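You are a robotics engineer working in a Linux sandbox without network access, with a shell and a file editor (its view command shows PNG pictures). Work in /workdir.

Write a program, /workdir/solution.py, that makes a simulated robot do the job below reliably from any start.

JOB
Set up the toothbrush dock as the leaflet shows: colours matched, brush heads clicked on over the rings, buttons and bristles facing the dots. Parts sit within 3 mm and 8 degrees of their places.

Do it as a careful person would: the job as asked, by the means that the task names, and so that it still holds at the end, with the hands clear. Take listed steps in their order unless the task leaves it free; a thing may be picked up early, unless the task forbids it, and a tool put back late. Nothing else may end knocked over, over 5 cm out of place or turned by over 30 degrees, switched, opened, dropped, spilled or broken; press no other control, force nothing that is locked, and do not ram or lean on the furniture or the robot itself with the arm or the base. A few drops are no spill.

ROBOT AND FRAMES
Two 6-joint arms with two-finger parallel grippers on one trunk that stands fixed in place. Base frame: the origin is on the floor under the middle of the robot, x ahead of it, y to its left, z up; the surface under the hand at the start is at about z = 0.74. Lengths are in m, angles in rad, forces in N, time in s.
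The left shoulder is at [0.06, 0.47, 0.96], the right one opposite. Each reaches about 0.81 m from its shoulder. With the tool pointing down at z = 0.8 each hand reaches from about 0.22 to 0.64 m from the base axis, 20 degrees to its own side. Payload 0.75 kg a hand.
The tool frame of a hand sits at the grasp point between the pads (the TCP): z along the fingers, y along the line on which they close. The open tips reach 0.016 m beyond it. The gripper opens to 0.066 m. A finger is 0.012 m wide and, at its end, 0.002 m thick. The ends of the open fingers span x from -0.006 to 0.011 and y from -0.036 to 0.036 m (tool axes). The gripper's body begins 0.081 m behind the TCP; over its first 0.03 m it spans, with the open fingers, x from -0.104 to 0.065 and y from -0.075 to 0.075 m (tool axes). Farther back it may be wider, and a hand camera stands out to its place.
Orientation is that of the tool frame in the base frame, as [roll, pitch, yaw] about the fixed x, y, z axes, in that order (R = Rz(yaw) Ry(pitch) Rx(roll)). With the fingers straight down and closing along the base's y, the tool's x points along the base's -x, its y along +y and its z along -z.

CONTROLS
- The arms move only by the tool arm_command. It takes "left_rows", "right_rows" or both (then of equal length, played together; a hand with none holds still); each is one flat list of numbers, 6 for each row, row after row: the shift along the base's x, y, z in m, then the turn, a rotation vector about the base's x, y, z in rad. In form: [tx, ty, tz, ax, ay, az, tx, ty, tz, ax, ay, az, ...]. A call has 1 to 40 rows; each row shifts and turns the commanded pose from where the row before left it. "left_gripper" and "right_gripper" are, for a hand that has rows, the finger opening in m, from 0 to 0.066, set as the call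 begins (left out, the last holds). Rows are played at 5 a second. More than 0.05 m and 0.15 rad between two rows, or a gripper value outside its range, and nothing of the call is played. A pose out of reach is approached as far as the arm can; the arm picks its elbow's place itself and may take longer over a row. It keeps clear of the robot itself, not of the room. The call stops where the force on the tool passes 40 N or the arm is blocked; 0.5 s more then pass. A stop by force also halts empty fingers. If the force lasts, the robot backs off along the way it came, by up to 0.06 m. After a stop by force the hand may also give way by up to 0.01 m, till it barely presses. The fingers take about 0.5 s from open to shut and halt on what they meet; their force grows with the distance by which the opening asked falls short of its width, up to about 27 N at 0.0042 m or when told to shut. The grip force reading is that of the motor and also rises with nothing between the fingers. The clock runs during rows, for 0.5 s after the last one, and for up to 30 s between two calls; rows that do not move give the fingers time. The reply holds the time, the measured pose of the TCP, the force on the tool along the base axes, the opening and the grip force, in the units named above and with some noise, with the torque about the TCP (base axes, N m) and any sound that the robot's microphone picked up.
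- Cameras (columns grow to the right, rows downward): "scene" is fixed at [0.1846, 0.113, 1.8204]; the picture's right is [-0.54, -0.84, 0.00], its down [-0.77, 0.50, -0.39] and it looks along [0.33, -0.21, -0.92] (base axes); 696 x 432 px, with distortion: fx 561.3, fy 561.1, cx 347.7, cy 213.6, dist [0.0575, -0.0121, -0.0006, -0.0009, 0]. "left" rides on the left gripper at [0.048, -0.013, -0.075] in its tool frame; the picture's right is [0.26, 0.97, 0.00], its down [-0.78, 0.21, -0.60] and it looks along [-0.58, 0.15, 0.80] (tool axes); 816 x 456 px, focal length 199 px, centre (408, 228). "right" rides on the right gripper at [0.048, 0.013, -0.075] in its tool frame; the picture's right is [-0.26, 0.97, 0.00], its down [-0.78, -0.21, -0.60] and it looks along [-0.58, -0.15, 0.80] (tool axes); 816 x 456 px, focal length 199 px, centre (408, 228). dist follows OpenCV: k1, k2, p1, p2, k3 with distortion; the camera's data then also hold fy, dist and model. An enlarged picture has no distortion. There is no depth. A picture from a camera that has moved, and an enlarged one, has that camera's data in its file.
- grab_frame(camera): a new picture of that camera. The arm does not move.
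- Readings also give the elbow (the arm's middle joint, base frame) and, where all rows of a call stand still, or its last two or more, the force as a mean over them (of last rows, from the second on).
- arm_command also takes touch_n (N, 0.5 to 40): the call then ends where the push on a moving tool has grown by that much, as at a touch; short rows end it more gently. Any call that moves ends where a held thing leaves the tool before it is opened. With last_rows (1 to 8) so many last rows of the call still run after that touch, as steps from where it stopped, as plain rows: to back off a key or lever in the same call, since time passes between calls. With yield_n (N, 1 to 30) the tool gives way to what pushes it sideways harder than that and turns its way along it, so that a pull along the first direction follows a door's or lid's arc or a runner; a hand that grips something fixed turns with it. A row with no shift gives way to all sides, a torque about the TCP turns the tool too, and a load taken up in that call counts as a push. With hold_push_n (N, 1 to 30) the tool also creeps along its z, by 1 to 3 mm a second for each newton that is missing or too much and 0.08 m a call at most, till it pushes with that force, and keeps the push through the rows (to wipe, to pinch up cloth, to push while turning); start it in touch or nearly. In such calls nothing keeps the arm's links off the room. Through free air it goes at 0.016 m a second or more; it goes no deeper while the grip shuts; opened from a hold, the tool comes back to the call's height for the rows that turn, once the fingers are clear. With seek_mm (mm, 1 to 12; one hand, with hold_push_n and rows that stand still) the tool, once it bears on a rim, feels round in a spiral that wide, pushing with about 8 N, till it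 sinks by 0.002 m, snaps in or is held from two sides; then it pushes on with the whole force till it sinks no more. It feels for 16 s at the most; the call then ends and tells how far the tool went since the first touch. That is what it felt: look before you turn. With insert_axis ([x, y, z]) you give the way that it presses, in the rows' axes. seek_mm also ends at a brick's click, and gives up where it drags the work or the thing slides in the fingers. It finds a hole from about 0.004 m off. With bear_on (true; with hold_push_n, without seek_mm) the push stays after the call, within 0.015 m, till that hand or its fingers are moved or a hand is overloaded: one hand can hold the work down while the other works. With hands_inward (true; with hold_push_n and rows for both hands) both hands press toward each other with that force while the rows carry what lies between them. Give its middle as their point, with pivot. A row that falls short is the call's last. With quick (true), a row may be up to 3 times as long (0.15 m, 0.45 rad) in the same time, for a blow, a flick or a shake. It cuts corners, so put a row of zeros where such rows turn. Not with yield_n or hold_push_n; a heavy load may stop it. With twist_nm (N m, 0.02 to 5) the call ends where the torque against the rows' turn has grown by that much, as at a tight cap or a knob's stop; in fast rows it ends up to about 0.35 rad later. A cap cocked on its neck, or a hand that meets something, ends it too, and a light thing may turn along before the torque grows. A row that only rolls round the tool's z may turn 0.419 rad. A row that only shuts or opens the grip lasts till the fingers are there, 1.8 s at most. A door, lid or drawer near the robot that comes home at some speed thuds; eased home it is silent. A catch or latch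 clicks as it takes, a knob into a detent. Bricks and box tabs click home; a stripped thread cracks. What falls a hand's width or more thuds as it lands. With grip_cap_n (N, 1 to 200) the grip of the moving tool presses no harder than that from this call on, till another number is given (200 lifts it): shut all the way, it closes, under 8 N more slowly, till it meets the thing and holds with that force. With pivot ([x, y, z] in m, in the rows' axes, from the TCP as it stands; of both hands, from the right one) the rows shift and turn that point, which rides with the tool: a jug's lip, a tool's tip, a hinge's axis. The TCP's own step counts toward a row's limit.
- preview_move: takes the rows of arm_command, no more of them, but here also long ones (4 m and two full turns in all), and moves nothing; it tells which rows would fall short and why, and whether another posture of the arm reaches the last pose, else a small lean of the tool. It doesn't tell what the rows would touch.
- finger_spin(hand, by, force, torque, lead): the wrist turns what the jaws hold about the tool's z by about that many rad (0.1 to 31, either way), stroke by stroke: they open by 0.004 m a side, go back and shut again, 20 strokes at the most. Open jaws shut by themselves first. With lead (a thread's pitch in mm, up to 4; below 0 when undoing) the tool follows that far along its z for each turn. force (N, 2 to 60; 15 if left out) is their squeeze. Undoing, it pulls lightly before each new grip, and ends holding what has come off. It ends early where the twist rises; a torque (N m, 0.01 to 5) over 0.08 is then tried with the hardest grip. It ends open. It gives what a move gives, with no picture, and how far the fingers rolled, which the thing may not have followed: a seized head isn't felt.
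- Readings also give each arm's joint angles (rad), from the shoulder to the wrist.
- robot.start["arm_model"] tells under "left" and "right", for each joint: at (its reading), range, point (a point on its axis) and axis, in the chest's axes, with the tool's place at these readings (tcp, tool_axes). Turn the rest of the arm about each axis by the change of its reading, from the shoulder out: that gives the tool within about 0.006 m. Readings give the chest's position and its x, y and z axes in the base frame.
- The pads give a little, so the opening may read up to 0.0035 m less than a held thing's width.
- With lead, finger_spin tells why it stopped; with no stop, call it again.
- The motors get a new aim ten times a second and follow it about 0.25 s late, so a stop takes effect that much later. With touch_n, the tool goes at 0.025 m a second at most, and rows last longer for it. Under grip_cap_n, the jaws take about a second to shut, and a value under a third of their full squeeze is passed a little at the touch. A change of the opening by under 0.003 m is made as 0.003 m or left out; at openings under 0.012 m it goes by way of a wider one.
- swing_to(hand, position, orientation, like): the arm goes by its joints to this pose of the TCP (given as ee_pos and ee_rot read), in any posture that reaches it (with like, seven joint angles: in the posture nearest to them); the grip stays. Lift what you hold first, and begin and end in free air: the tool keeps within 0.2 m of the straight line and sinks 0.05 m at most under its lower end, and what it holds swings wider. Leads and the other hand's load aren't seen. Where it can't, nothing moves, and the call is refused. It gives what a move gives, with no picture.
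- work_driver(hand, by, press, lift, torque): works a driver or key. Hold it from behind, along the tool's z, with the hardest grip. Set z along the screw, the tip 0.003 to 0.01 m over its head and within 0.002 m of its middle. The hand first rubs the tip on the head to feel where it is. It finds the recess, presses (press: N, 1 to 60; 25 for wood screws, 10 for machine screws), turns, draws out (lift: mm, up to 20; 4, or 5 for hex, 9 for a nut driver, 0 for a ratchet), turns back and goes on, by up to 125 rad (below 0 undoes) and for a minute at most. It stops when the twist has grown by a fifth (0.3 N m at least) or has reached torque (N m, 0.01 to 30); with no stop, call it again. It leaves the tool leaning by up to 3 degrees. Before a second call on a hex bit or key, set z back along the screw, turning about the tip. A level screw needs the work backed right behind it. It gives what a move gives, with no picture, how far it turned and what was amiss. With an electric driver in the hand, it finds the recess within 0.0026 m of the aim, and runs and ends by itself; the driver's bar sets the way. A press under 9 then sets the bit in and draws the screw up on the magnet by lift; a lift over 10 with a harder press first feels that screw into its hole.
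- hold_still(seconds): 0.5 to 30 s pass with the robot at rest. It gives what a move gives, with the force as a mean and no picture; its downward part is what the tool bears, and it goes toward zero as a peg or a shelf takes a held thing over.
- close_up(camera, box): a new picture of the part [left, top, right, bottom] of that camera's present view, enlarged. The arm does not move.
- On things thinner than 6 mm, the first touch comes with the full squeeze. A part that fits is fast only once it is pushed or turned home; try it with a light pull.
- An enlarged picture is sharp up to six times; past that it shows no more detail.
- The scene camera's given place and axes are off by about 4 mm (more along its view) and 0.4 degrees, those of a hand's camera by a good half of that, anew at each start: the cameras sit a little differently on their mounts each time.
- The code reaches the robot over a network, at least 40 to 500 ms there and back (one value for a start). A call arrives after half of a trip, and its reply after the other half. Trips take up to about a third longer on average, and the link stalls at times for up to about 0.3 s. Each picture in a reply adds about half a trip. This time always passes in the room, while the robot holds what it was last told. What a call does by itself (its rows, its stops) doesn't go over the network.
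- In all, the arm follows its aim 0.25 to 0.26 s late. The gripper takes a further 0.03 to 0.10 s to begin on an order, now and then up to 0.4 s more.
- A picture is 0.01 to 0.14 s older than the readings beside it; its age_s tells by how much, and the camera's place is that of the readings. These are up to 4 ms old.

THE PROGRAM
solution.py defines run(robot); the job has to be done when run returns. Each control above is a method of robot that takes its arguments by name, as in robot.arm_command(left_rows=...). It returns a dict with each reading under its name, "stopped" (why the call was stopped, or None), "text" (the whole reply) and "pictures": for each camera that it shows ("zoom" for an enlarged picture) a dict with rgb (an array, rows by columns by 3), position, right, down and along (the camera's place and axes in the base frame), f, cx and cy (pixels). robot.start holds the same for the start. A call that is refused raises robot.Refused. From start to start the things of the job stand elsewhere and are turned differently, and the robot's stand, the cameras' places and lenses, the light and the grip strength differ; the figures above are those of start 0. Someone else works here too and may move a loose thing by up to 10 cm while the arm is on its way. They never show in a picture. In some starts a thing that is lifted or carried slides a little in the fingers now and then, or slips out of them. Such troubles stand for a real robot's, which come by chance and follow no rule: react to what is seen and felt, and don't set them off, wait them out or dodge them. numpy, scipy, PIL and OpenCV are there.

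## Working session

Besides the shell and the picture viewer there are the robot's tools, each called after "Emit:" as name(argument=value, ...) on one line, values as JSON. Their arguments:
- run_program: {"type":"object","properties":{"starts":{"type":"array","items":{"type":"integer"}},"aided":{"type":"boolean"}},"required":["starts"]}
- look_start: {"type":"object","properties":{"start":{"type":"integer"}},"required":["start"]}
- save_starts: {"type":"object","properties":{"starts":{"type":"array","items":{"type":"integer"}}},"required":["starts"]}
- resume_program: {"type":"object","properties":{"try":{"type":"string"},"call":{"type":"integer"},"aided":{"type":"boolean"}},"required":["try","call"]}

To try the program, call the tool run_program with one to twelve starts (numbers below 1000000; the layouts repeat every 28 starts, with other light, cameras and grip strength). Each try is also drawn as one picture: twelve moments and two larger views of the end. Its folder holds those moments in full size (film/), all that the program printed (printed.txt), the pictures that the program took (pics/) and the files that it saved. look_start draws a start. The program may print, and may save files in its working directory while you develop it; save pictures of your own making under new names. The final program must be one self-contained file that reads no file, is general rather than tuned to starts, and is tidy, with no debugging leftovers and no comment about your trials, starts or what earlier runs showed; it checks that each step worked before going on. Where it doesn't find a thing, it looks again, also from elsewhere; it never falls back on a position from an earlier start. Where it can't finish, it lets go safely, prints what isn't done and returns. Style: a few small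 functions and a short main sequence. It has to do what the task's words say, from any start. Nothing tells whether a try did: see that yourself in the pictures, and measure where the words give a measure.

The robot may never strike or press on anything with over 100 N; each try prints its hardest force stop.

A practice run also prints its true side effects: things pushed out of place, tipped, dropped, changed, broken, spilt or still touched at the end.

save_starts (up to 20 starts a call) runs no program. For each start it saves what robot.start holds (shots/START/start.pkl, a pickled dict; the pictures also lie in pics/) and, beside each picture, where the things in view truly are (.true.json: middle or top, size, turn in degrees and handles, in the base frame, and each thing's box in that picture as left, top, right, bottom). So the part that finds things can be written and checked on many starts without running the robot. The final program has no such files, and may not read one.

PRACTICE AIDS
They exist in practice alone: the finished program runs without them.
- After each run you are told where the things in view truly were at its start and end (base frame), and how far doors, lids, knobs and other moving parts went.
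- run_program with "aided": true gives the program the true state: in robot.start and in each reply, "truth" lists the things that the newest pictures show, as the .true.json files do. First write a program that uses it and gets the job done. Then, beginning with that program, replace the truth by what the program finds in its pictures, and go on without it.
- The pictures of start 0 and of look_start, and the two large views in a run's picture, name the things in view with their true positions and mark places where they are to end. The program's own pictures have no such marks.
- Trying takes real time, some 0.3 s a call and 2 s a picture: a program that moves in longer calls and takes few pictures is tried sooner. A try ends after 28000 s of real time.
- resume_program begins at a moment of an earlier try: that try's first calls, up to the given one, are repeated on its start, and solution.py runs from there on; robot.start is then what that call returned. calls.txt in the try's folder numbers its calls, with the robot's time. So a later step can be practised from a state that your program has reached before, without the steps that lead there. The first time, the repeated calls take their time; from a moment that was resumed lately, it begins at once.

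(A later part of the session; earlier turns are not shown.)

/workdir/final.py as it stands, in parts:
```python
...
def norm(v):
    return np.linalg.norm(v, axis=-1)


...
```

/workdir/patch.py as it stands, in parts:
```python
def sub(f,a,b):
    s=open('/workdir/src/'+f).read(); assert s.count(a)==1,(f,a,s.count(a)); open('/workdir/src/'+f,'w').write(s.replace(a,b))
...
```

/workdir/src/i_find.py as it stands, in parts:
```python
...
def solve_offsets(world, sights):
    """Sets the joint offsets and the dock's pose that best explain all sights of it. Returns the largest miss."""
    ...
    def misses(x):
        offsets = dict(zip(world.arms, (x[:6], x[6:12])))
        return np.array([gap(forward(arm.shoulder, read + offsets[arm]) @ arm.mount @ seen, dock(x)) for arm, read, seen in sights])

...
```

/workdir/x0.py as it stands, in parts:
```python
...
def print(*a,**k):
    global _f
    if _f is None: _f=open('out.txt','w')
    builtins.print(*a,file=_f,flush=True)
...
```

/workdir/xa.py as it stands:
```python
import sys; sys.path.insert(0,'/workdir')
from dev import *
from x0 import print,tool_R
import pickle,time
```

```bash
cd /workdir && ls && wc -l src/*.py && cat build.py && head -c 1500 drv.py
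```

```text
__pycache__
build.py
bun.py
bundle.py
dev.py
dockobs.pkl
drv.py
errdata.pkl
fake.py
final.py
g.sh
kin.py
mont.py
o1.txt
o2.txt
off.py
old
p1.py
patch.py
pics
runs
s.sh
shots
solution.py
src
start0
t_b.py
t_c.py
t_col.py
t_dock.py
t_dr.py
t_dr2.py
t_err.py
t_err2.py
t_ex.py
t_ex2.py
t_f.py
t_f2.py
t_f3.py
t_f4.py
t_fr.py
t_fr2.py
t_fr3.py
t_g.py
t_gl.py
t_gl2.py
t_h.py
t_hb.py
t_hv.py
t_k.py
t_lay.py
t_mv.py
t_neck.py
t_p1.py
t_p2.py
t_parts.py
t_plan.py
t_plan2.py
t_prop.py
t_q.py
t_rg.py
t_rim.py
t_rim2.py
t_snap.py
t_top.py
t_tray.py
t_tray2.py
t_v.py
t_y.py
truth.py
v
vis0.py
x0.py
xa.py
xb.py
xc.py
   73 src/a_geom.py
  138 src/b_shape.py
  229 src/c_parts.py
  195 src/d_view.py
  173 src/e_arm.py
   77 src/f_world.py
  177 src/g_plan.py
   89 src/h_move.py
  244 src/i_find.py
  335 src/j_work.py
   77 src/k_dock.py
   36 src/z_main.py
 1843 total
import glob,re,ast,sys
HEAD='''"""Sets up the toothbrush dock: handles, rings, brush heads, then beaker and timer.

Parts are found and measured by fitting their outlines to the hand cameras' pictures. Every carry is
planned from those measurements, corrected by sight on the way, and checked before the next one begins.
"""
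'''
out=''
for f in sorted(glob.glob('/workdir/src/*.py')):
    s=open(f).read()
    if 'z_main' not in f:
        s=''.join(l for l in s.splitlines(True) if not re.match(r'\s*(print\((?!"Trying again)|note\()',l))
    s=s.replace('def note(*a):\n    pass\n\n\n','')
    out+=s
out=HEAD+out
tree=ast.parse(out)
names=[n.id for n in ast.walk(tree) if isinstance(n,ast.Name) and isinstance(n.ctx,ast.Load)]+[n.attr for n in ast.walk(tree) if isinstance(n,ast.Attribute) and isinstance(n.ctx,ast.Load)]
for n in ast.walk(tree):
    if isinstance(n,(ast.FunctionDef,ast.ClassDef)) and n.name not in names and n.name not in('run','__init__'): print('unused def',n.name)
    if isinstance(n,ast.Attribute) and isinstance(n.ctx,ast.Store) and n.attr not in names: print('unused attr',n.attr)
    if isinstance(n,ast.FunctionDef):
        loc={m.id for m in ast.walk(n) if isinstance(m,ast.Name) and isinstance(m.ctx,ast.Load)}
        for v in {m.id for m in ast.walk(n) if isinstance(m,ast.Name) and isinstance(m.ctx,ast.Store)}|{a.arg for a in n.args.args}:
            if v not in loc and v not in('_','self'): print('unused local',n.name,v)
for n in tree.body:
    if isinstance(n,ast.Assign):
        for m in ast.walk(n):
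            if isinstance(m,ast.Name) and isinstance(m.ctx,ast.Store) and m.id not in names: print('unused const',m.id)
open('/workdir/final.py','w').write(out); print(len(out.splitlines()),'lines; longest',max(map(len,out.splitlines())))
exec(open('/workdir/xa.py').read()); load_src(globals()); exec(open('/workdir/xb.py').read())
RESUME=None
T0=time.time(); _persist=persist; _run=run; _World=World
def persist(w,action,*d):
    if RESUME and action in (calibrate,survey) or d and d[0].part is not None or action is bring_near and any(s.part for s in w.seats): return
    if w.home is None: w.home=w.dock.T
    _persist(w,action,*d); checkpoint(w,'%s %.0f'%(d[0].name if d else action.__name__,time.time()-T0))
def run(robot):
    import traceback
    global World
    w=restore(robot,*RESUME) if RESUME else _World(Counted(robot))
    World=lambda r:w
    try: _run(robot); print('== END')
    except Exception: print('!! CRASH',traceback.format_exc())
```

```bash
cd /workdir && cat src/k_dock.py src/z_main.py
```

```text
# ---------------------------------------------------------------- bringing the dock within reach

def end_cost(world, T):
    """What it would cost to fill the far one of the end seats, with the dock at T and the brushes on it."""
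    brushes, now = Thing("brushes", brushes_shape()), world.dock.T
    brushes.put(T)
    world.stands.append(brushes)
    world.dock.put(T)
    seat = max(world.steps[-1], key=lambda seat: seat.T[0, 3])
    part = seat.parts[0]
    cost = min(rate(world, arm, part, Grasps(part), shifted(seat.T, UP * 4 * MM), seat.depth + HOVER)[0].min() for arm in world.arms)
    world.dock.put(now)
    world.stands.pop()
    return cost


def nearer_places(world):
    """Yields costs and poses for the dock, a little way from where it first stood, to which it can slide freely."""
    outline, now = np.array([(x, y, 8) for x in range(-140, 141, 14) for y in (-36, 36)]) * MM, world.dock.T

    def free(T):
        return clearance(apply(T, outline), np.full(len(outline), 8 * MM), world.obstacles(skip=world.dock), 0.01)

    for angle in np.arange(90, 271, 30) * DEG:
        for turn in (-15, 0, 15):
            step = gap(now, moved(world.home, np.r_[0.035 * about(2, angle)[:, 0], UP * turn * DEG]))
            way = [moved(now, step * share) for share in (0.3, 0.55, 0.8, 1)]
            if min(free(T) for T in way) > free(now) - MM:
                yield np.mean([min(end_cost(world, T), 60) for T in way[2:]]), way[-1]


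def drags(world):
    """Yields the ways to drag the dock by one of its middle sockets: cost, arm, socket, grasp, and the hand's last pose."""
    places = list(nearer_places(world))
    for x in sorted(SOCKETS.values(), key=abs)[:3]:
        socket = Part("socket", stand_shape(17, 15, 11, 19), (), [(13, 39, 8, (0, 15, 30, 150, 165, 180, 195, 210, 330, 345), 0)])
        socket.put(world.dock.T @ pose((x * MM, 6 * MM, DOCK_FLOOR)), world.dock)
        grasps = Grasps(socket)
        for arm in world.arms:
            take = rate(world, arm, socket, grasps, socket.T, 0)[0] + grasps.costs + abs(x) / 10
            for cost, T in places:
                costs = take + strain(arm, T @ socket.place @ grasps.poses)
                grasp = grasps.poses.reshape(-1, 4, 4)[costs.argmin()]
                yield cost + 0.2 * costs.min(), arm, socket, grasp, T @ socket.place @ grasp


def pull(arm, goal):
    """Moves the tool to a pose against whatever holds it back."""
    bias = 0
    for q in [*arm.line(arm.T, goal, 0.007), arm.joints(goal)]:
        arm.send([arm.aim_for(q - arm.offset, bias)])
        bias += 0.4 * (q - arm.q)
        print("  pull", gap(goal, arm.T) * 1e3, arm.reply[arm.side + "_wrist_force"], arm.width)


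def bring_near(world):
    """Draws the empty dock a little way over the table if its far seat would be hard to reach. Returns whether it can stay."""
    dock, now = world.dock, end_cost(world, world.dock.T)
    if now < 7:
        return True
    cost, arm, socket, grasp, goal = min(drags(world), key=lambda drag: drag[0], default=[NO_WAY] * 5)
    if cost > min(now - 3, 55):
        return True
    print(">> drag", now, cost, arm.side, socket.place[:3, 3] * 1e3, gap(socket.T @ grasp, goal) * 1e3, "lean %.0f" % (np.arccos(-grasp[2, 2]) / DEG))
    make_way(world, arm)
    travel(world, arm, socket.T @ grasp @ pose(-UP * BACK_OFF), 0.05)
    check_base(world, arm, dock, socket.T)
    for _ in range(2):
        arm.glide(socket.T @ grasp, 0.008)
    arm.grip(0)
    with suppress(Retry):
        if abs(arm.width - 0.032) < 6 * MM:
            pull(arm, goal)
    world.lost[dock] = arm.T @ inv(socket.place @ grasp)
    let_go(arm, 0.05)


# ---------------------------------------------------------------- the job

def assemble(world):
    """Fills the seats step by step as the leaflet has them, in each step the far ones first."""
    for step in world.steps:
        for seat in sorted(step, key=lambda seat: -norm(seat.T[:3, 3] - world.arms[1].shoulder)):
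            persist(world, carry, seat)


def withdraw(world):
    """Puts down whatever is still held and takes the hands clear."""
    for arm in world.arms:
        with suppress(Retry):
            if arm.load and on_shaft(world, arm.load):
                let_go(arm, 0.028)
            elif arm.load:
                set_down(world, arm)
    for arm in world.arms:
        with suppress(Retry):
            park(world, arm)


def run(robot):
    world = World(robot)
    try:
        persist(world, calibrate)
        persist(world, survey)
        persist(world, bring_near)
        assemble(world)
    except Failure as failure:
        print("Stopped:", failure)
    withdraw(world)
    missing = [seat.name for seat in world.seats if seat.part is None]
    print("Not in place: " + ", ".join(missing) if missing else "The dock is set up.")
```

```bash
cd /workdir && cat src/j_work.py
```

```text
# ---------------------------------------------------------------- picking

def refind(world, arm, part, reach):
    """Measures a part again in a close-up before the fingers close on it."""
    view = world.look(arm, apply(part.T, part.shape.points(reach * MM / 2)))
    T, found = track(view, part, reach, spread_of(4, 3, 0.02, 0.03) if tilt_of(part.T) < 0.2 else spread_of(4, 3, 0.05, 0.05))
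    if found < 0.4:
        raise Lost(part)
    if part.keyed and found < 0.7:
        turned, lead = best_of(view, part.shape, rolls(T), spread_of(4, 3, 0.02, 0.3))
        if lead > 25 and norm(gap(T, turned)[3:]) > 30 * DEG:
            part.put(turned)
            raise Retry("the " + part.name + " faces another way")
    part.put(T)


def check_rims(world, move):
    """Measures again a tray whose rim is close to the fingers' way, and gives up the grasp if it has become too tight."""
    def free(tray):
        return clearance(*spheres(move.arm, move.part.T @ move.grasp, hand_balls(move.take_opening)), [(tray.shape, tray.T)])

    for tray in world.trays:
        if tray.T is not None and free(tray) < 0.012:
            level = apply(move.part.T, move.part.shape.points())[:, 2].min() - world.floor(move.part.T[:3, 3])
            tray.put(upright((*tray.T[:2, 3], TABLE + np.clip(level, -4 * MM, 4 * MM)), yaw_of(tray.T)))
            around = [tray.T @ pose((x * MM, y * MM, 0)) for x in (-6, 6) for y in (-6, 6)]
            T, found = track(world.look(move.arm), tray, 9, spread_of(5, 0.5, 0.003, 0.01), around)
            print("rim %.1f" % (free(tray) * 1e3))
            tray.put(T if found > 0.45 else tray.T)
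            print("rim now %.1f" % (free(tray) * 1e3))
            if free(tray) < (2.5 - len(move.part.failed)) * MM:
                raise Retry("the tray's rim is in the way")


def reach_for(world, move):
    """Brings the open fingers round a part, looking again and again on the way."""
    arm, part = move.arm, move.part
    for back in (0.11, BACK_OFF):
        stop = part.T @ move.grasp @ pose(-UP * back)
        if back == BACK_OFF or (strain(arm, stop) < 3 and room(world, arm, stop, hand_balls(OPEN)) > 0.015):
            travel(world, arm, stop, move.take_opening)
            refind(world, arm, part, 12)
    check_rims(world, move)
    for back in (0.02, 0):
        arm.glide(part.T @ move.grasp @ pose(-UP * back), 0.008)
        refind(world, arm, part, 5)
    for _ in range(5):
        miss = gap(arm.T, part.T @ move.grasp)[:3]
        print("pick miss", miss * 1e3)
        if norm(miss) < 1.3 * MM:
            return
        arm.glide(shifted(arm.T, 0.7 * miss), 0.005, touching=miss[2] < -3 * MM)
    if norm(miss) > 3 * MM:
        raise Retry("the fingers did not get round the " + part.name)


def pick(world, move):
    """Closes the fingers on a part and lifts it."""
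    arm, part = move.arm, move.part
    part.failed.append(move.grasp)
    arm.snapped = False
    make_way(world, arm)
    reach_for(world, move)
    arm.grip(0, part.squeeze)
    print("width", arm.width * 1e3, move.width * 1e3)
    if not -4.5 * MM < arm.width - move.width < 2 * MM:
        arm.grip(move.take_opening)
        raise Retry("the fingers did not close on the " + part.name)
    part.failed.pop()
    arm.load = part
    part.put(shifted(part.T, -arm.T[:3, 1] * apply(inv(arm.T) @ part.T, UP * move.grasp[2, 3])[1]), arm)
    if not on_shaft(world, part):
        arm.glide(shifted(arm.T, UP * LIFT), 0.006)
    check_load(world, arm)


def check_load(world, arm):
    """Measures how the part now sits in the fingers, where it may have slid down or swung. Returns whether it has."""
    part, before, pads = arm.load, arm.load.T, arm.T @ pose((3.5 * MM, 0, 9 * MM))
    slides = [shifted(before, -UP * drop) for drop in np.arange(0, min(0.8 * part.shape.middle[2], 0.035), 0.008)]
    slides += [shifted(before, UP * 0.008)] * on_shaft(world, part)
    swings = [pads @ pose(turn=(0, swing * DEG, 0)) @ inv(pads) @ T for T in slides[::2] for swing in range(-100, 101, 10)]
    for others, spread in ((slides, spread_of(3, 3, 0.04, 0.03)), (swings, spread_of(5, 5, 0.1, 0.1))):
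        view = world.look(arm, np.concatenate([apply(T, part.shape.points(5 * MM)) for T in others]))
        T, found = track(view, part, 4, spread, others[1:])
        if found > 0.45:
            part.put(T, arm)
            break
    step = gap(before, part.T)
    return norm(step[:3]) > 5 * MM or norm(step[3:]) > 6 * DEG


def check_turn(world, arm):
    """Measures in a close-up of its bristles how far a head has rolled in the fingers."""
    part = arm.load
    points = part.shape.points(3 * MM)
    view = world.look(arm, apply(part.T, points[points[:, 2] > 0.054]))
    view.blockers = []
    turned = [part.T @ pose(turn=UP * turn * DEG) for turn in range(-16, 17, 2)]
    found = [support(view, part.shape, fit(view, part.shape, T, spread_of(1, 1, 0.004, 1e-4), COARSE[1:]))[0] for T in turned]
    part.put(turned[gaussian_filter1d(np.array(found, float), 1).argmax()], arm)
    print("turn", np.array(found))
    note(view, part, part.T, 0, 0, 0, 0, 0)


# ---------------------------------------------------------------- placing

def offset(move):
    """Shift and turn of the carried part from its goal."""
    return gap(move.goal, move.part.T)


def check_base(world, arm, base, near):
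    """Measures again a handle, or the dock near a pose, unless it is out of sight. A handle keeps the dock's turn."""
    if base is None:
        return
    close = apply(near, np.r_[np.eye(3), -np.eye(3)] * 0.055) if base is world.dock else apply(base.T, base.shape.points(5 * MM))
    for around in (close, None):
        view = world.look(arm, around)
        T, found = track(view, base, 9, spread_of(4, 4, 0.015, 0.02))
        in_sight = len(view.outline(base.shape, T)[0]) > 25
        if in_sight and found > 0.42:
            return base.put(T @ upright(0 * UP, (yaw_of(world.dock.T) - yaw_of(T)) * (base is not world.dock)), base.carrier)
    if in_sight:
        raise Lost(base)


def sight(world, move):
    """Measures the carried part and its base from one place."""
    if check_load(world, move.arm):
        raise Retry("the " + move.part.name + " has slid in the fingers")
    check_base(world, move.arm, move.seat.base, move.goal)


def steer(move, height, aside=0, touching=False):
    """Brings the carried part to a height over its goal, and most of the way to it sideways."""
    miss = UP * height + aside - offset(move)[:3]
    move.arm.glide(shifted(move.arm.T, miss * [0.7, 0.7, 1]), 0.005, touching=touching)
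    print("  h %.1f" % (height * 1e3), offset(move) * 1e3, move.arm.reply[move.arm.side + "_wrist_force"])


def lower(move, start, aside):
    """Lowers the carried part in short steps until it bears on something, lining it up just over the entry."""
    entry, stride = move.seat.entry, 3.2 * MM
    heights = entry + 1.5 * MM - stride * np.arange(-8, 12)
    for height in heights[(heights < start - MM) & (heights > (-4.5 if move.seat.base else -12) * MM)]:
        for _ in range(5 if move.seat.base and entry < height < entry + stride else 1):
            if offset(move)[2] < min(height, entry - 1.5 * MM):
                break
            steer(move, height, aside, touching=height < entry)
            if norm((offset(move)[:3] - aside)[:2]) < 0.7 * MM:
                break
        if height < entry and offset(move)[2] > height + 4.5 * MM:
            return


def insert(world, move):
    """Carries the part over its seat and lowers it in, feeling round where it catches on a rim."""
    arm, part, seat = move.arm, move.part, move.seat
    travel(world, arm, shifted(move.goal, UP * (seat.depth + 0.02)) @ inv(part.place))
    if part.kind == "head":
        check_load(world, arm)
        check_turn(world, arm)
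    sight(world, move)
    height = seat.depth + 0.006
    for attempt in range(9):
        arm.glide(shifted(move.goal, UP * (height + 0.005)) @ inv(part.place), 0.006)
        aside = 0.5 * MM * (attempt // 2) * np.array([np.cos(2.4 * attempt), np.sin(2.4 * attempt), 0])
        steer(move, height, aside)
        sight(world, move)
        lower(move, height, aside)
        sight(world, move)
        print("attempt", attempt, part.name, offset(move) * 1e3)
        if offset(move)[2] < 5.3 * MM or on_shaft(world, part):
            return
        height = max(offset(move)[2], seat.entry) + 0.005
        arm.glide(shifted(arm.T, UP * (height - offset(move)[2])), 0.005)
    raise Retry("the " + part.name + " does not go in")


def press(move):
    """Pushes a head home, straight and ever harder, until it snaps or the fingers slide."""
    arm, part = move.arm, move.part
    q, bias = arm.joints(shifted(move.goal, UP * 3 * MM) @ inv(part.place)), np.zeros(6)
    with suppress(Retry):
        for force in np.arange(10, 50, 3):
            if arm.snapped or offset(move)[2] < -4 * MM:
                return
            arm.send([arm.aim_for(q - arm.offset, arm.yielding(part.T[:3, 3], -UP * force) + bias)] * 2)
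            print("  F", force, offset(move) * 1e3, arm.reply[arm.side + "_wrist_force"])
            miss = gap(part.T, move.goal) * [1, 1, 0, 1, 1, 1]
            bias += 0.5 * np.linalg.solve(jacobian(arm.shoulder, arm.q, part.place[:3, 3]), miss)


def click_on(world, move):
    """Sets a head on its shaft and presses it on. Returns whether it was heard to snap, or is home after a firm second press.

    If not, it is taken by its neck next time, where the fingers bear on its shoulder."""
    arm, part = move.arm, move.part
    if not on_shaft(world, part):
        insert(world, move)
    press(move)
    if arm.snapped or part.grips is not NECK_GRIPS:
        part.grips = NECK_GRIPS
        return arm.snapped
    arm.relax()
    sight(world, move)
    return offset(move)[2] < 1.2 * MM


def let_go(arm, opening):
    """Eases off, opens the fingers and backs away along them."""
    arm.relax()
    if arm.load:
        arm.load.put(arm.load.T)
        arm.load = None
    arm.grip(opening)
    arm.glide(arm.T @ pose(-UP * BACK_OFF), 0.008)


def check_seat(world, move):
    """Looks whether the part that was let go has stayed where it belongs."""
    part, seat = move.part, move.seat
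    part.put(move.goal, seat.base)
    with suppress(Lost):
        check_base(world, move.arm, seat.base, move.goal)
    T, found = track(world.look(move.arm, apply(part.T, part.shape.points(6 * MM))), part, 6, spread_of(3, 3, 0.04, 0.05))
    miss = gap(move.goal, T)
    print("placed", part.name, seat.name, "%.2f" % found, miss * 1e3)
    part.put(T)
    if found < 0.35:
        raise Lost(part)
    if seat.base is not None and (norm(miss[:3]) > 3 * MM or norm(miss[3:5 + part.keyed]) > 7 * DEG):
        raise Retry("the " + part.name + " does not sit right")


def place(world, move):
    """Seats the carried part, or stands it on a spot. A head counts as seated by its click."""
    arm, part, seat = move.arm, move.part, move.seat
    clicks = part.kind == "head" and seat.base is not None
    if not clicks:
        insert(world, move)
    elif click_on(world, move):
        seat.part = part
    let_go(arm, move.leave_opening)
    with suppress(Retry if seat.part else ()):
        check_seat(world, move)
    if clicks and not seat.part:
        raise Retry("the head did not click on")
    if seat.base is not None:
        seat.fill(part, move.goal)


def set_down(world, arm):
    """Lays or stands what a hand holds on a free spot, in whatever way it can, and lets go."""
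    part, tools = arm.load, []
    for spot in world.free_spots(part):
        for R in downward(bearing(arm, spot.T[:3, 3]), LEANS):
            T = pose(turn=R) @ part.place
            foot = np.r_[apply(T, part.shape.middle)[:2], apply(T, part.shape.points())[:, 2].min() - MM]
            tools.append(pose(spot.T[:3, 3] - foot, R))
    tools = np.array(tools)
    free = np.minimum(room(world, arm, tools, hand_balls(arm.width + 0.016)) + 0.01, room(world, arm, shifted(tools, UP * 0.012), hand_and_load(arm)))
    tilt = np.arccos(np.abs((tools @ part.place)[:, 2, 2]))
    goal = tools[(strain(arm, tools) + 400 * np.maximum(0.012 - free, 0) + 5 * np.sin(2 * tilt)).argmin()]
    travel(world, arm, shifted(goal, UP * 0.03))
    arm.glide(goal, 0.005)
    world.lost[part] = part.T
    let_go(arm, arm.width + 0.016)


def carry(world, seat):
    """Takes a part to a seat, or to a free spot on the way there. Returns whether the seat is filled."""
    if seat.part is None and not any(arm.load for arm in world.arms):
        loose = [part for part in seat.parts if part.carrier is None]
        move = plan(world, seat, [part for part in loose if on_shaft(world, part)] or loose)
        print(">>", seat.name, move.arm.side, "%.1f" % move.cost, move.seat.name, move.grasp[:3, 3] * 1e3, "lean %.0f" % (np.arccos(-move.grasp[2, 2]) / DEG))
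        if move.cost >= NO_WAY:
            raise Lost(move.part)
        pick(world, move)
    for arm in world.arms:
        if arm.load:
            move = plan(world, seat, [arm.load])
            print("  >", "%.1f" % move.cost, move.seat.name)
            place(world, move) if move.cost < NO_WAY else set_down(world, arm)
    return seat.part is not None


# ---------------------------------------------------------------- troubles

def relocate(world, thing, last):
    """Finds a thing that was last seen at a pose: first in a seat close by, else anywhere."""
    for arm in world.arms:
        park(world, arm)
    world.high = max([HIGH] + [apply(part.T, part.shape.points())[:, 2].max() + 0.015 for part in world.things
                               if thing is world.dock and not isinstance(part.carrier, Arm)])
    places = [seat.T for seat in world.seats if thing in seat.parts and seat.part is None and seat.T is not None] or [last]
    thing.put(next((T for T in places if norm((T - last)[:2, 3]) < 0.02), None))
    if thing.T is not None:
        confirm(world, thing)
    search(world, [thing], last[:3, 3])


def recover(world):
    """Finds out what the hands still hold, lifts it clear, and looks for what has moved or fallen."""
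    for arm in world.arms:
        if arm.load:
            part = arm.load
            with suppress(Retry):
                arm.grip(0, part.squeeze)
            if arm.width < 4 * MM:
                part.put(part.T)
                arm.load, world.lost[part] = None, part.T
            if room(world, arm, arm.T, hand_and_load(arm)) < 0.015 and not (arm.load and on_shaft(world, part)):
                arm.glide(shifted(arm.T, UP * 0.04), 0.006)
    for thing, last in list(world.lost.items()):
        relocate(world, thing, last)
        del world.lost[thing]


def persist(world, action, *details):
    """Repeats an action until it reports success, with a recovery before each new try."""
    for _ in range(14):
        try:
            recover(world)
            if action(world, *details):
                return
        except (Retry, world.robot.Refused) as trouble:
            print("Trying again:", trouble)
            if isinstance(trouble, Lost):
                thing = trouble.thing if trouble.thing.carrier is None else world.dock
                world.lost[thing] = thing.T
    raise Failure("too many tries")
```

```bash
cd /workdir && cat src/i_find.py src/f_world.py
```

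```text
# ---------------------------------------------------------------- finding things

POSTS = [(0.46, 0.0), (0.48, -0.36), (0.5, 0.26), (0.6, -0.36), (0.36, -0.2), (0.36, 0.16), (0.5, 0.48), (0.5, -0.16),
         (0.62, 0.2), (0.36, -0.5), (0.66, -0.14), (0.68, -0.5), (0.36, 0.44), (0.7, 0.05)]
COARSE = (12, 8, 5, 3, 2)
ABSENT, LIKELY, SURE = range(3)


def pixels(view, shape, T, length):
    return length * view.f[0] / norm(apply(T, shape.middle) - view.eye)


def spread_of(shift, height, tilt, yaw):
    return np.array([shift * MM, shift * MM, height * MM, tilt, tilt, yaw])


def track(view, thing, reach, spread, others=()):
    """Finds a thing again within reach (mm) of its pose, or near other poses. Returns its pose and the share of its edges found."""
    shape, T = thing.shape, thing.T
    start = best_shift(view, shape, T, max(pixels(view, shape, T, reach * MM), 4))
    found = [fit(view, shape, T, spread, COARSE[2:])] + [fit(view, shape, first, spread, COARSE, T) for first in (start, T)]
    found += [fit(view, shape, other, spread, (18,) + COARSE) for other in others]
    scores = [support(view, shape, placed) @ [2, -1] - 4 * (k > 0) - 10 * (k > 2) for k, placed in enumerate(found)]
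    T = found[np.argmax(scores)]
    return T, share(view, shape, T)


def best_of(view, shape, starts, spread):
    """The best fit from some first guesses, and by how many edge points it beats those that are turned otherwise."""
    found = [fit(view, shape, T, spread, (18,) + COARSE) for T in starts]
    scores = np.array([support(view, shape, placed) @ [2, -1] for placed in found])
    best = found[scores.argmax()]
    others = [score for score, placed in zip(scores, found) if norm(gap(best, placed)[3:]) > 30 * DEG]
    return best, scores.max() - max(others, default=0)


def rolls(T, pivot=(0, 0, 0)):
    """The pose T in eight turns about a line along its axis."""
    return [T @ pose(pivot) @ turn @ inv(pose(pivot)) for turn in standing(8)]


def mistakes(thing, T):
    """The poses that can be taken for T from afar."""
    if thing.kind == "tray":
        steps = np.arange(-2, 3) * 0.025
        return [T @ upright((x, y, 0), yaw) for x in steps for y in steps for yaw in (0, np.pi / 2)]
    return rolls(T, thing.shape.heart) if thing.keyed else [T]


def slid(view, shape, T, reach):
    """The pose T, moved on its level by up to about reach (m) to where its outline matches best."""
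    middle = apply(T, shape.middle)
    seen_at = apply(best_shift(view, shape, T, pixels(view, shape, T, reach)), shape.middle)
    return shifted(T, view.at_height(view.project(seen_at), middle[2]) - middle)


def close_view(world, arm, thing, poses):
    """A close-up that holds a thing in all these poses."""
    thing.put(poses[0])
    view = world.look(arm, np.concatenate([apply(T, thing.shape.points(0.015)) for T in poses]))
    thing.put(None)
    return view


def heading(world, arm, thing, T):
    """Finds the way in which a lying thing points."""
    heart = pose(apply(T, thing.shape.heart))
    turned = [heart @ turn @ inv(heart) @ T for turn in standing(24)]
    view = close_view(world, arm, thing, turned)
    return best_of(view, thing.shape, [slid(view, thing.shape, T, 0.012) for T in turned], spread_of(10, 6, 0.2, 0.2))[0]


def examine(world, arm, thing, T, rough=False):
    """Checks a pose in a close-up. Returns the refined pose and how sure it is."""
    shape = thing.shape
    view = close_view(world, arm, thing, [T])
    spread = spread_of(20, 20, 0.08, 0.1) if rough else spread_of(10, 4, 0.02 if tilt_of(T) < 0.2 else 0.2, 0.3)
    if thing.kind == "tray":
        spread = spread_of(10, 0.5, 0.01, 0.3)
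    if thing.kind == "handle" and tilt_of(T) < 0.2:
        view.blockers.append((stand_shape(60, 60, 1, 14), T))
    T, lead = best_of(view, shape, [slid(view, shape, start, 0.014) for start in mistakes(thing, T)], spread)
    if thing.keyed and colour_score(view, shape, T) > 0.1:
        T, lead = best_of(view, shape, rolls(T), spread)
    seen, due = support(view, shape, T)
    whole = min(len(shape.edges(apply(inv(T), view.eye))[1]), 560)
    likely = seen > 0.5 * due and seen > 0.3 * whole and colour_score(view, shape, T) > 0.15
    sure = likely and seen > 0.62 * due and seen > 0.5 * whole and (lead > 15 or not thing.keyed)
    note(view, thing, T, seen, due, whole, int(likely) + int(sure), lead)
    return T, SURE if sure else LIKELY if likely else ABSENT


def note(*a):
    pass


def unexplained(world, arm, view, thing):
    """A mask of the pixels that are not taken up by the fingers or by known things which look like this one."""
    groups = [apply(part.T, part.shape.points(3 * MM)) for part in world.parts if part.T is not None]
    if thing.kind == "tray":
        groups += [apply(tray.T, tray.shape.points()) for tray in world.trays if tray.T is not None]
    if world.dock.T is not None and thing is not world.dock:
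        groups += [apply(world.dock.T, np.array(circle(9, 22, 8, (x, -26))) * MM) for x in SOCKETS.values()]
    free = np.ones(view.size[::-1], np.float32)
    for points in groups + [apply(arm.T, corners) for corners in finger_shape(arm.width).corners]:
        if apply(inv(view.T), points)[:, 2].min() > 0.005:
            cv2.fillConvexPoly(free, cv2.convexHull(np.clip(view.project(points), -2000, 3000).astype(np.int32)), 0)
    free[[0, -1]] = free[:, [0, -1]] = 0
    return free


def offers(world, arm, view, things, fallen):
    """Where in a wide view these things may be, standing and maybe lying: (score, name, pose), likeliest first."""
    found = []
    for thing in {thing.name: thing for thing in things}.values():
        free, count = unexplained(world, arm, view, thing), 1 + sum(other.name == thing.name for other in things)
        for lies in (False, True)[:1 + fallen]:
            stances = [T for T in thing.stances if (tilt_of(T) > 0.5) == lies]
            found += [(score - 0.1 * lies, thing.name, T) for score, T in (proposals(view, thing.shape, stances, free, count) if stances else ())]
    return sorted(found, key=lambda offer: -offer[0])


def identify(world, arm, view, things, least, fallen=False, rough=False):
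    """Places those of the things that a wide view and its close-ups show. Returns the ones that are not sure yet."""
    doubtful = []
    for _, name, T in offers(world, arm, view, things, fallen):
        thing = next((thing for thing in things if thing.name == name and thing.T is None), None)
        if thing is None or colour_score(view, thing.shape, T, unexplained(world, arm, view, thing)) < least:
            continue
        if thing in world.parts:
            heart = apply(T, thing.shape.heart)
            T = shifted(T, view.at_height(view.project(heart), heart[2] + world.floor(heart) - TABLE) - heart)
        T, grade = examine(world, arm, thing, heading(world, arm, thing, T) if tilt_of(T) > 0.5 else T, rough)
        twins, apart = [other for other in world.things if other.kind == thing.kind], 0.2 if thing.kind == "tray" else 0.012
        if grade and all(norm(apply(other.T, thing.shape.middle) - apply(T, thing.shape.middle)) > apart for other in twins):
            thing.put(T)
            doubtful += [thing] * (grade == LIKELY)
    return doubtful


def confirm(world, thing, rough=False):
    """Looks at a thing from near by, and from more sides if need be. It counts as not found if the doubt remains."""
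    T, votes = thing.T, 0
    for turn in (0, 1, -1):
        arm = peer(world, world.arms, apply(T, thing.shape.middle), 0.22 if thing in world.parts else 0.3, turn, 0.45)
        seen_at, grade = examine(world, arm, thing, T, rough)
        T, votes = seen_at if grade else T, votes + grade
        thing.put(T)
        if grade == SURE:
            return
    if votes < 2:
        thing.put(None)


def search(world, things, near=None, rough=False):
    """Looks from one place after another, then from other sides and for fainter signs, until these things are found."""
    posts = [np.array([*post, TABLE]) for post in POSTS]
    if near is not None:
        near = np.array([*near[:2], TABLE])
        posts = sorted(posts + [near], key=lambda post: norm(post - near))
    world.surveying = True
    for count, (turn, post) in enumerate((turn, post) for turn in (0, 0.9, -0.9) for post in posts):
        missing = [thing for thing in things if thing.T is None and (thing.kind != "tray" or turn == 0)]
        if missing:
            arm = peer(world, world.arms, post, 0.3 - 0.04 * abs(turn), turn)
            wary = near is not None or count > 2
            for thing in identify(world, arm, world.look(arm), missing, 0.14 if turn else 0.22 if wary else 0.35, wary, rough):
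                confirm(world, thing, rough)
    world.surveying = False
    for thing in things:
        if thing.T is None and thing.kind != "tray":
            raise Failure("the " + thing.name + " was not found")
        if thing.T is not None and not rough:
            floor = world.floor(thing.T[:3, 3]) if thing in world.parts else TABLE
            if thing not in world.parts or (tilt_of(thing.T) < 0.1 and abs(thing.T[2, 3] - floor) < 0.008):
                thing.put(upright((*thing.T[:2, 3], floor), yaw_of(thing.T)))


def survey(world):
    """Finds the trays and all parts, and notes the holders and pegs in which parts stand."""
    search(world, world.parts + world.trays)
    for part in world.parts:
        if part.kind in STANDS and tilt_of(part.T) < 0.2 and world.floor(part.T[:3, 3]) > TABLE:
            world.stands.append(Thing(part.kind + " stand", stand_shape(*STANDS[part.kind])))
            world.stands[-1].put(part.T)
    world.home = world.dock.T
    return True


# ---------------------------------------------------------------- calibration

def calibrate_mount(world, arm):
    """Corrects the camera's place on the hand by where it sees the open fingers."""
    fingers = finger_shape(arm.width)
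    fingers.solids = []
    view = world.look(arm, apply(arm.T, [(5 * MM, y, z) for y in (-0.047, 0.047) for z in (0.018, -0.02)]))
    view.blockers = []
    T = fit(view, fingers, best_shift(view, fingers, arm.T, 60), spread_of(4, 4, 1e-4, 1e-4), COARSE, arm.T)
    print("mount", arm.side, share(view, fingers, T), gap(arm.T, T) * 1e3)
    if share(view, fingers, T) > 0.7:
        arm.mount = inv(T) @ view.T


def solve_offsets(world, sights):
    """Sets the joint offsets and the dock's pose that best explain all sights of it. Returns the largest miss."""
    def dock(x):
        return upright((x[12], x[13], TABLE), x[14])

    def misses(x):
        offsets = dict(zip(world.arms, (x[:6], x[6:12])))
        return np.array([gap(forward(arm.shoulder, read + offsets[arm]) @ arm.mount @ seen, dock(x)) for arm, read, seen in sights])

    first = np.r_[world.arms[0].offset, world.arms[1].offset, world.dock.T[:2, 3], yaw_of(world.dock.T)]
    x = least_squares(lambda x: np.r_[(misses(x) / spread_of(2.5, 2.5, 0.008, 0.008)).ravel(), x[:12] / 0.03], first).x
    world.arms[0].offset, world.arms[1].offset = x[:6], x[6:12]
    world.dock.put(dock(x))
    return norm(misses(x)[:, :3]).max()


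def calibrate(world):
    """Finds the dock, and learns the true joint angles and the colour cast from views of it by both hands."""
    dock, sights = world.dock, []
    for arm in world.arms:
        calibrate_mount(world, arm)
    search(world, [dock], rough=True)
    world.surveying = True
    for arm in world.arms[::-1]:
        for turn, lean, distance in ((0, 0, 0.3), (0.9, 0.3, 0.27), (0, 0.7, 0.33), (-0.9, 0.3, 0.27), (0, 0.2, 0.4), (0.4, 0, 0.25)):
            peer(world, [arm], dock.T[:3, 3], distance, turn, lean)
            if arm.mount is arm.given_mount:
                calibrate_mount(world, arm)
            view, last = world.look(arm), dock.T
            dock.put(None)
            T = None if identify(world, arm, view, [dock], 0.14, rough=True) else dock.T
            dock.put(last)
            if T is not None:
                plate = apply(T, np.array([(x, y, 20) for x in range(-130, 131, 4) for y in range(-42, 43, 4)]) * MM)
                world.white[arm] = white_of(sample(view.rgb, view.project(plate[view.shows(plate, skip=dock.shape)])[None]) * world.white[arm])
                sights.append((arm, arm.read, inv(view.T) @ T))
                miss = solve_offsets(world, sights)
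                print("calib", arm.side, miss * 1e3, arm.offset * 1e3, world.white[arm] * 100)
    return len({arm for arm, _, _ in sights}) == 2


# ---------------------------------------------------------------- what stands where

FAR, HIGH = 0.67, TABLE + 0.165


def white_of(rgb):
    """The colour cast of the brightest pixels that are not clipped."""
    pixels = rgb.reshape(-1, 3).astype(float)
    pixels = pixels[pixels.max(1) < 250]
    cast = np.median(pixels[pixels.min(1) >= np.percentile(pixels.min(1), 85)], 0)
    return cast / cast.mean()


class World:
    """The arms and all that is known about the things on the table."""

    def __init__(self, robot):
        self.robot = robot
        self.arms = [Arm(robot, side) for side in ("left", "right")]
        self.white = {arm: white_of(arm.lens["rgb"]) for arm in self.arms}
        self.dock = Thing("dock", dock_shape(), standing(120))
        self.trays = [Thing("tray", tray_shape(), standing(45, np.pi)) for _ in range(2)]
        self.steps = leaflet_steps(self.dock)
        self.seats = [seat for step in self.steps for seat in step]
        self.parts = list(dict.fromkeys(part for seat in self.seats for part in seat.parts))
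        self.stands, self.lost, self.surveying, self.high, self.home = [], {}, True, HIGH, None

    @property
    def things(self):
        return [thing for thing in [self.dock] + self.trays + self.stands + self.parts if thing.T is not None]

    def obstacles(self, skip=None):
        return [(thing.shape, thing.T) for thing in self.things if thing is not skip]

    def look(self, arm, around=None):
        """A view from an arm's camera: all of it, or enlarged so that it just holds these points."""
        size, zoom = np.array(arm.lens["rgb"].shape[1::-1]), 1
        if around is not None:
            q = apply(inv(arm.T @ arm.mount), around)
            uv = np.clip(q[:, :2] / np.maximum(q[:, 2:], 0.01) * arm.lens["f"] + size / 2, 0, size)
            zoom = min(6, (size / (np.ptp(uv, axis=0) + 16)).min())
        if zoom < 1.2:
            picture = self.robot.grab_frame(camera=arm.side)["pictures"][arm.side]
        else:
            half = size / zoom / 2
            middle = np.clip((uv.min(0) + uv.max(0)) / 2, half, size - half)
            box = [int(x) for x in (*(middle - half), *(middle + half))]
            picture = self.robot.close_up(camera=arm.side, box=box)["pictures"]["zoom"]
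        arm.read = arm.joints(camera_pose(picture) @ inv(arm.given_mount))
        return View(picture, arm.T @ arm.mount, self.white[arm], self.obstacles() + [(finger_shape(arm.width), arm.T)])

    def floor(self, P):
        """The height of the table, tray or dock under these points."""
        height = np.full(np.shape(P)[:-1], TABLE)
        for thing, half, top in [(tray, (0.105, 0.13), TRAY_FLOOR) for tray in self.trays] + [(self.dock, (0.146, 0.042), DOCK_FLOOR)]:
            if thing.T is not None:
                height[(np.abs(apply(inv(thing.T), P)[..., :2]) < half).all(-1)] = TABLE + top
        return height

    def unseen(self, P, radii):
        """How far spheres reach in where something may stand unseen: behind or beside the work, or low in a survey."""
        height = P[..., 2] - TABLE
        behind = P[..., 0] + radii - (FAR + 0.3 * height)
        edge = max([tray.T[1, 3] + 0.13 for tray in self.trays if tray.T is not None] + [0.36])
        beside = np.minimum(np.minimum(P[..., 1] + radii - edge, P[..., 0] + radii - 0.5), 0.15 - height + radii)
        low = (self.high - P[..., 2] + radii) * self.surveying
        return np.maximum(np.maximum(behind, beside), np.maximum(low, 0)).max(-1)

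    def free_spots(self, part):
        """Places on the bare table or a tray with room around them."""
        P = np.stack(np.meshgrid(np.arange(0.34, 0.63, 0.035), np.arange(-0.35, 0.36, 0.035), TABLE), -1).reshape(-1, 3)
        P[:, 2] = self.floor(P)
        P = P[P[:, 2] < TABLE + DOCK_FLOOR / 2]
        room = clearance(P[:, None] + UP * 0.008, np.zeros(1), self.obstacles(skip=part), 0.06)
        return [Seat("spot", None, p / MM, 4, [part]) for p in P[room >= min(part.shape.balls()[:, 3].max() + 0.022, room.max())]]
```

```bash
cd /workdir && python3 - <<'E'
from patch import sub
sub('src/i_find.py','''that best explain all sights of it. Returns the largest miss."""''','''that best explain all sights of it."""''')
sub('src/i_find.py','''    return norm(misses(x)[:, :3]).max()
''','''    print("calib miss", norm(misses(x)[:, :3]).max() * 1e3)
''')
sub('src/i_find.py','''                miss = solve_offsets(world, sights)
                print("calib", arm.side, miss * 1e3, arm.offset * 1e3, world.white[arm] * 100)
''','''                solve_offsets(world, sights)
''')
E
python3 build.py; cp drv.py solution.py; cat xb.py; cat s.sh g.sh
```

```text
unused local proposals score
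unused local calibrate miss
1827 lines; longest 150
# experiment helpers
exec(open('/workdir/fake.py').read())
np.set_printoptions(precision=1,suppress=True,linewidth=170)
N=[0]; NOTES=[]; TRUTH=[]
class Counted:
    def __init__(s,robot,n=0): s._r,s.n=robot,n; s.start=robot.start; s.Refused=robot.Refused; s.truth={}; s.pics=0
    def __getattr__(s,k):
        f=getattr(s._r,k)
        def g(**a):
            s.n+=1; r=f(**a); s.last=r; TRUTH[:]=r.get('truth') or TRUTH
            for p in r.get('pictures',{}).values(): p['call']=s.n
            return r
        return g
_vi=View.__init__
def vi(self,picture,*a,**k):
    _vi(self,picture,*a,**k); self.picture=picture; self.white=a[1] if len(a)>1 else (1,1,1)
View.__init__=vi
def keep(view,thing,T,tag):
    N[0]+=1; im=draw(view,[(thing.shape,T)]); cv2.putText(im,tag,(5,448),0,.6,(0,255,255),2); cv2.imwrite('t%03d.jpg'%N[0],im,[1,80])
    pic=dict(view.picture); pic['rgb']=cv2.imencode('.jpg',pic['rgb'],[1,97])[1]
    pickle.dump((pic,view.T,view.white,[(getattr(s,'tag','x'),B) for s,B in view.blockers],thing.name,T,thing.T),open('t%03d.pkl'%N[0],'wb'))
    mid=apply(T,thing.shape.middle); tr=min([t for t in TRUTH if thing.kind in t['name']],key=lambda t:norm(t['centre']-mid),default=None)
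    print('  t%03d c%d'%(N[0],pic.get('call',0)),tag,'' if tr is None else 'TRUE %s dyaw %.1f tilt %s'%((tr['centre']-mid)*1e3,wrap(tr['yaw']*DEG-yaw_of(T))/DEG,tr.get('tilt')))
def note(view,thing,T,seen,due,whole,good,lead):
    keep(view,thing,T,'%s %s %d/%d/%d col %.2f z%.1f at %s yaw %.0f tilt %.0f lead %.0f'%(thing.name,['no','maybe','OK'][good],seen,due,whole,colour_score(view,thing.shape,T),view.f[0]/199.3,T[:3,3]*1e3,yaw_of(T)/DEG,tilt_of(T)/DEG,lead))
_track=track
def track(view,thing,*a,**k):
    T,share=_track(view,thing,*a,**k)
    keep(view,thing,T,'%s %.2f %s z%.1f'%(thing.name,share,gap(thing.T,T)*1e3,view.f[0]/199.3))
    return T,share
_ti=Thing.__init__
def ti(self,name,shape,*a):
    _ti(self,name,shape,*a); shape.tag=name
Thing.__init__=ti
_hs=handle_shape
def handle_shape(c,ringed=False):
    s=_hs(c,ringed); s.tag=c+' handle'+'+'*ringed; return s
_fs=finger_shape
def finger_shape(o):
    s=_fs(o); s.tag=o; return s
def load_view(f):
    pic,T,white,bl,name,Tf,T0=pickle.load(open(f,'rb')); pic['rgb']=cv2.imdecode(pic['rgb'],1)
    w=load_view.__dict__.setdefault('w',None) or fake_world(0); load_view.w=w
    th={t.name:t for t in [w.dock]+w.trays+w.parts}
    for c in SOCKETS: th[c+' handle+']=Thing(c+' handle+',_hs(c,True))
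    if name+'+' in [t for t,B in bl]: name+='+'
    return View(pic,T,white,[(th[t].shape if isinstance(t,str) else finger_shape(t),B) for t,B in bl if not isinstance(t,str) or t in th]),th[name],Tf,T0
def sound(arm): return [l for l in arm.reply['text'].split('\n') if not l.startswith(('left','right','time','chest','head pan'))]
def checkpoint(w,tag=''):
    r=w.robot; objs=[w.dock]+w.trays+w.parts+w.arms; idx=lambda o:None if o is None else objs.index(o)
    st={'things':[(t.place,idx(t.carrier),getattr(t,'facing',0)) for t in objs[:-2]],'white':[w.white[a] for a in w.arms],'stands':[(t.name,t.place) for t in w.stands],
      'seats':[idx(s.part) for st in w.steps for s in st],'surveying':w.surveying,
      'arms':[{k:(v if k!='load' else idx(v)) for k,v in a.__dict__.items() if k not in('robot',)} for a in w.arms]}
    for a in st['arms']: a['reply']={k:v for k,v in a['reply'].items() if k!='pictures'}; a['lens']={'f':a['lens']['f'],'rgb':np.zeros(a['lens']['rgb'].shape,bool)[:,:,:0]}
    pickle.dump(st,open('ck%03d.pkl'%r.n,'wb')); print('== checkpoint',r.n,tag)
def restore(robot,run,n):
    import glob as G
    st=pickle.load(open(G.glob(f'/workdir/runs/{run}*/ck{n:03d}.pkl')[0],'rb')); w=fake_world(27); w.robot=Counted(robot,n) if robot else None
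    objs=[w.dock]+w.trays+w.parts+w.arms; ob=lambda i:None if i is None else objs[i]
    for t,(T,c,f) in zip(objs,st['things']): t.place,t.carrier,t.facing=T,ob(c),f
    for s,i in zip([s for x in w.steps for s in x],st['seats']): s.part=ob(i)
    w.white=dict(zip(w.arms,st['white'])); w.surveying=st['surveying']; w.stands=[]
    for name,T in st['stands']: t=Thing(name,stand_shape(*STANDS[name.split()[0]])); t.put(T); w.stands.append(t)
    for x in w.steps[1]:
        if x.part: x.fill(x.part,x.T)
    for a,d in zip(w.arms,st['arms']):
        a.__dict__.update(d); a.robot=w.robot; a.load=ob(d['load'])
    return w
LOG=[]
_send=Arm.send
def send(self,aims,*a,**k):
    try: _send(self,aims,*a,**k)
    finally:
        r=self.reply; LOG.append((self.side,self.joints(aims[-1]),self.read.copy(),np.r_[r[self.side+'_wrist_force'],r[self.side+'_wrist_torque']],self.shoulder,self.offset.copy(),len(aims))); pickle.dump(LOG,open('log.pkl','wb'))
        if sound(self) or r['stopped']: print('  !! c%d'%self.robot.n,self.side,sound(self),r['stopped'])
Arm.send=send
FL=[]
_follow=Arm.follow
def follow(self,path,*a,**k):
    b,s0=self.read.copy(),self.slack.copy()
    _follow(self,path,*a,**k)
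    FL.append((self.side,b,np.array(path)-self.offset,s0,self.read.copy(),self.slack.copy(),k.get('touching',False))); pickle.dump(FL,open('fl.pkl','wb'))
Arm.follow=follow
def which_start(robot):
    return int(os.path.basename(os.getcwd()).split('start')[-1]) if 'start' in os.getcwd() else None
DROP=[]
_follow2=Arm.follow
def follow2(self,path,*a,**k):
    if self.load and self.load.kind in DROP and len(path)>9:
        DROP.remove(self.load.kind); _follow2(self,path[:int(len(path)*.5)],*a,**k)
        print('!! TEST DROP',self.load.name,self.load.T[:3,3]*1e3); self.grip(.066); self.grip(0); raise Retry('the held thing left the tool')
    _follow2(self,path,*a,**k)
Arm.follow=follow2
#!/bin/bash
# s.sh NNN : one summary per start
for d in runs/$1_start*; do echo "## $d $(grep -c '^attempt [1-9]' $d/out.txt) re-attempts; $(grep -E '^== checkpoint' $d/out.txt | sed -n 2p | cut -c14-); last: $(grep -E '^==' $d/out.txt | tail -2 | cut -c4- | tr '\n' ' ') $(grep -E '^(Stopped|Not in|The dock)' $d/out.txt | cut -c1-90| tr '\n' ' ')"; grep -E "^(!!|Trying|  !!.*stopped|  !!.*thud|>> drag)" $d/out.txt | grep -v "heard: snap'\] None" | cut -c1-130 | uniq -c | head -${2:-8}; done
#!/bin/bash
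# g.sh run_startS : short log
grep -E "^(==|>>|!!|  !!|Trying|Stopped|Not in|The dock|placed|attempt [1-9])" runs/$1/out.txt | cut -c1-${2:-130}Traceback (most recent call last):
  File "<stdin>", line 2, in <module>
  File "/workdir/patch.py", line 2, in sub
    s=open('/workdir/src/'+f).read(); assert s.count(a)==1,(f,a,s.count(a)); open('/workdir/src/'+f,'w').write(s.replace(a,b))
      ~~~~^^^^^^^^^^^^^^^^^^^
FileNotFoundError: [Errno 2] No such file or directory: '/workdir/src/src/i_find.py'
```

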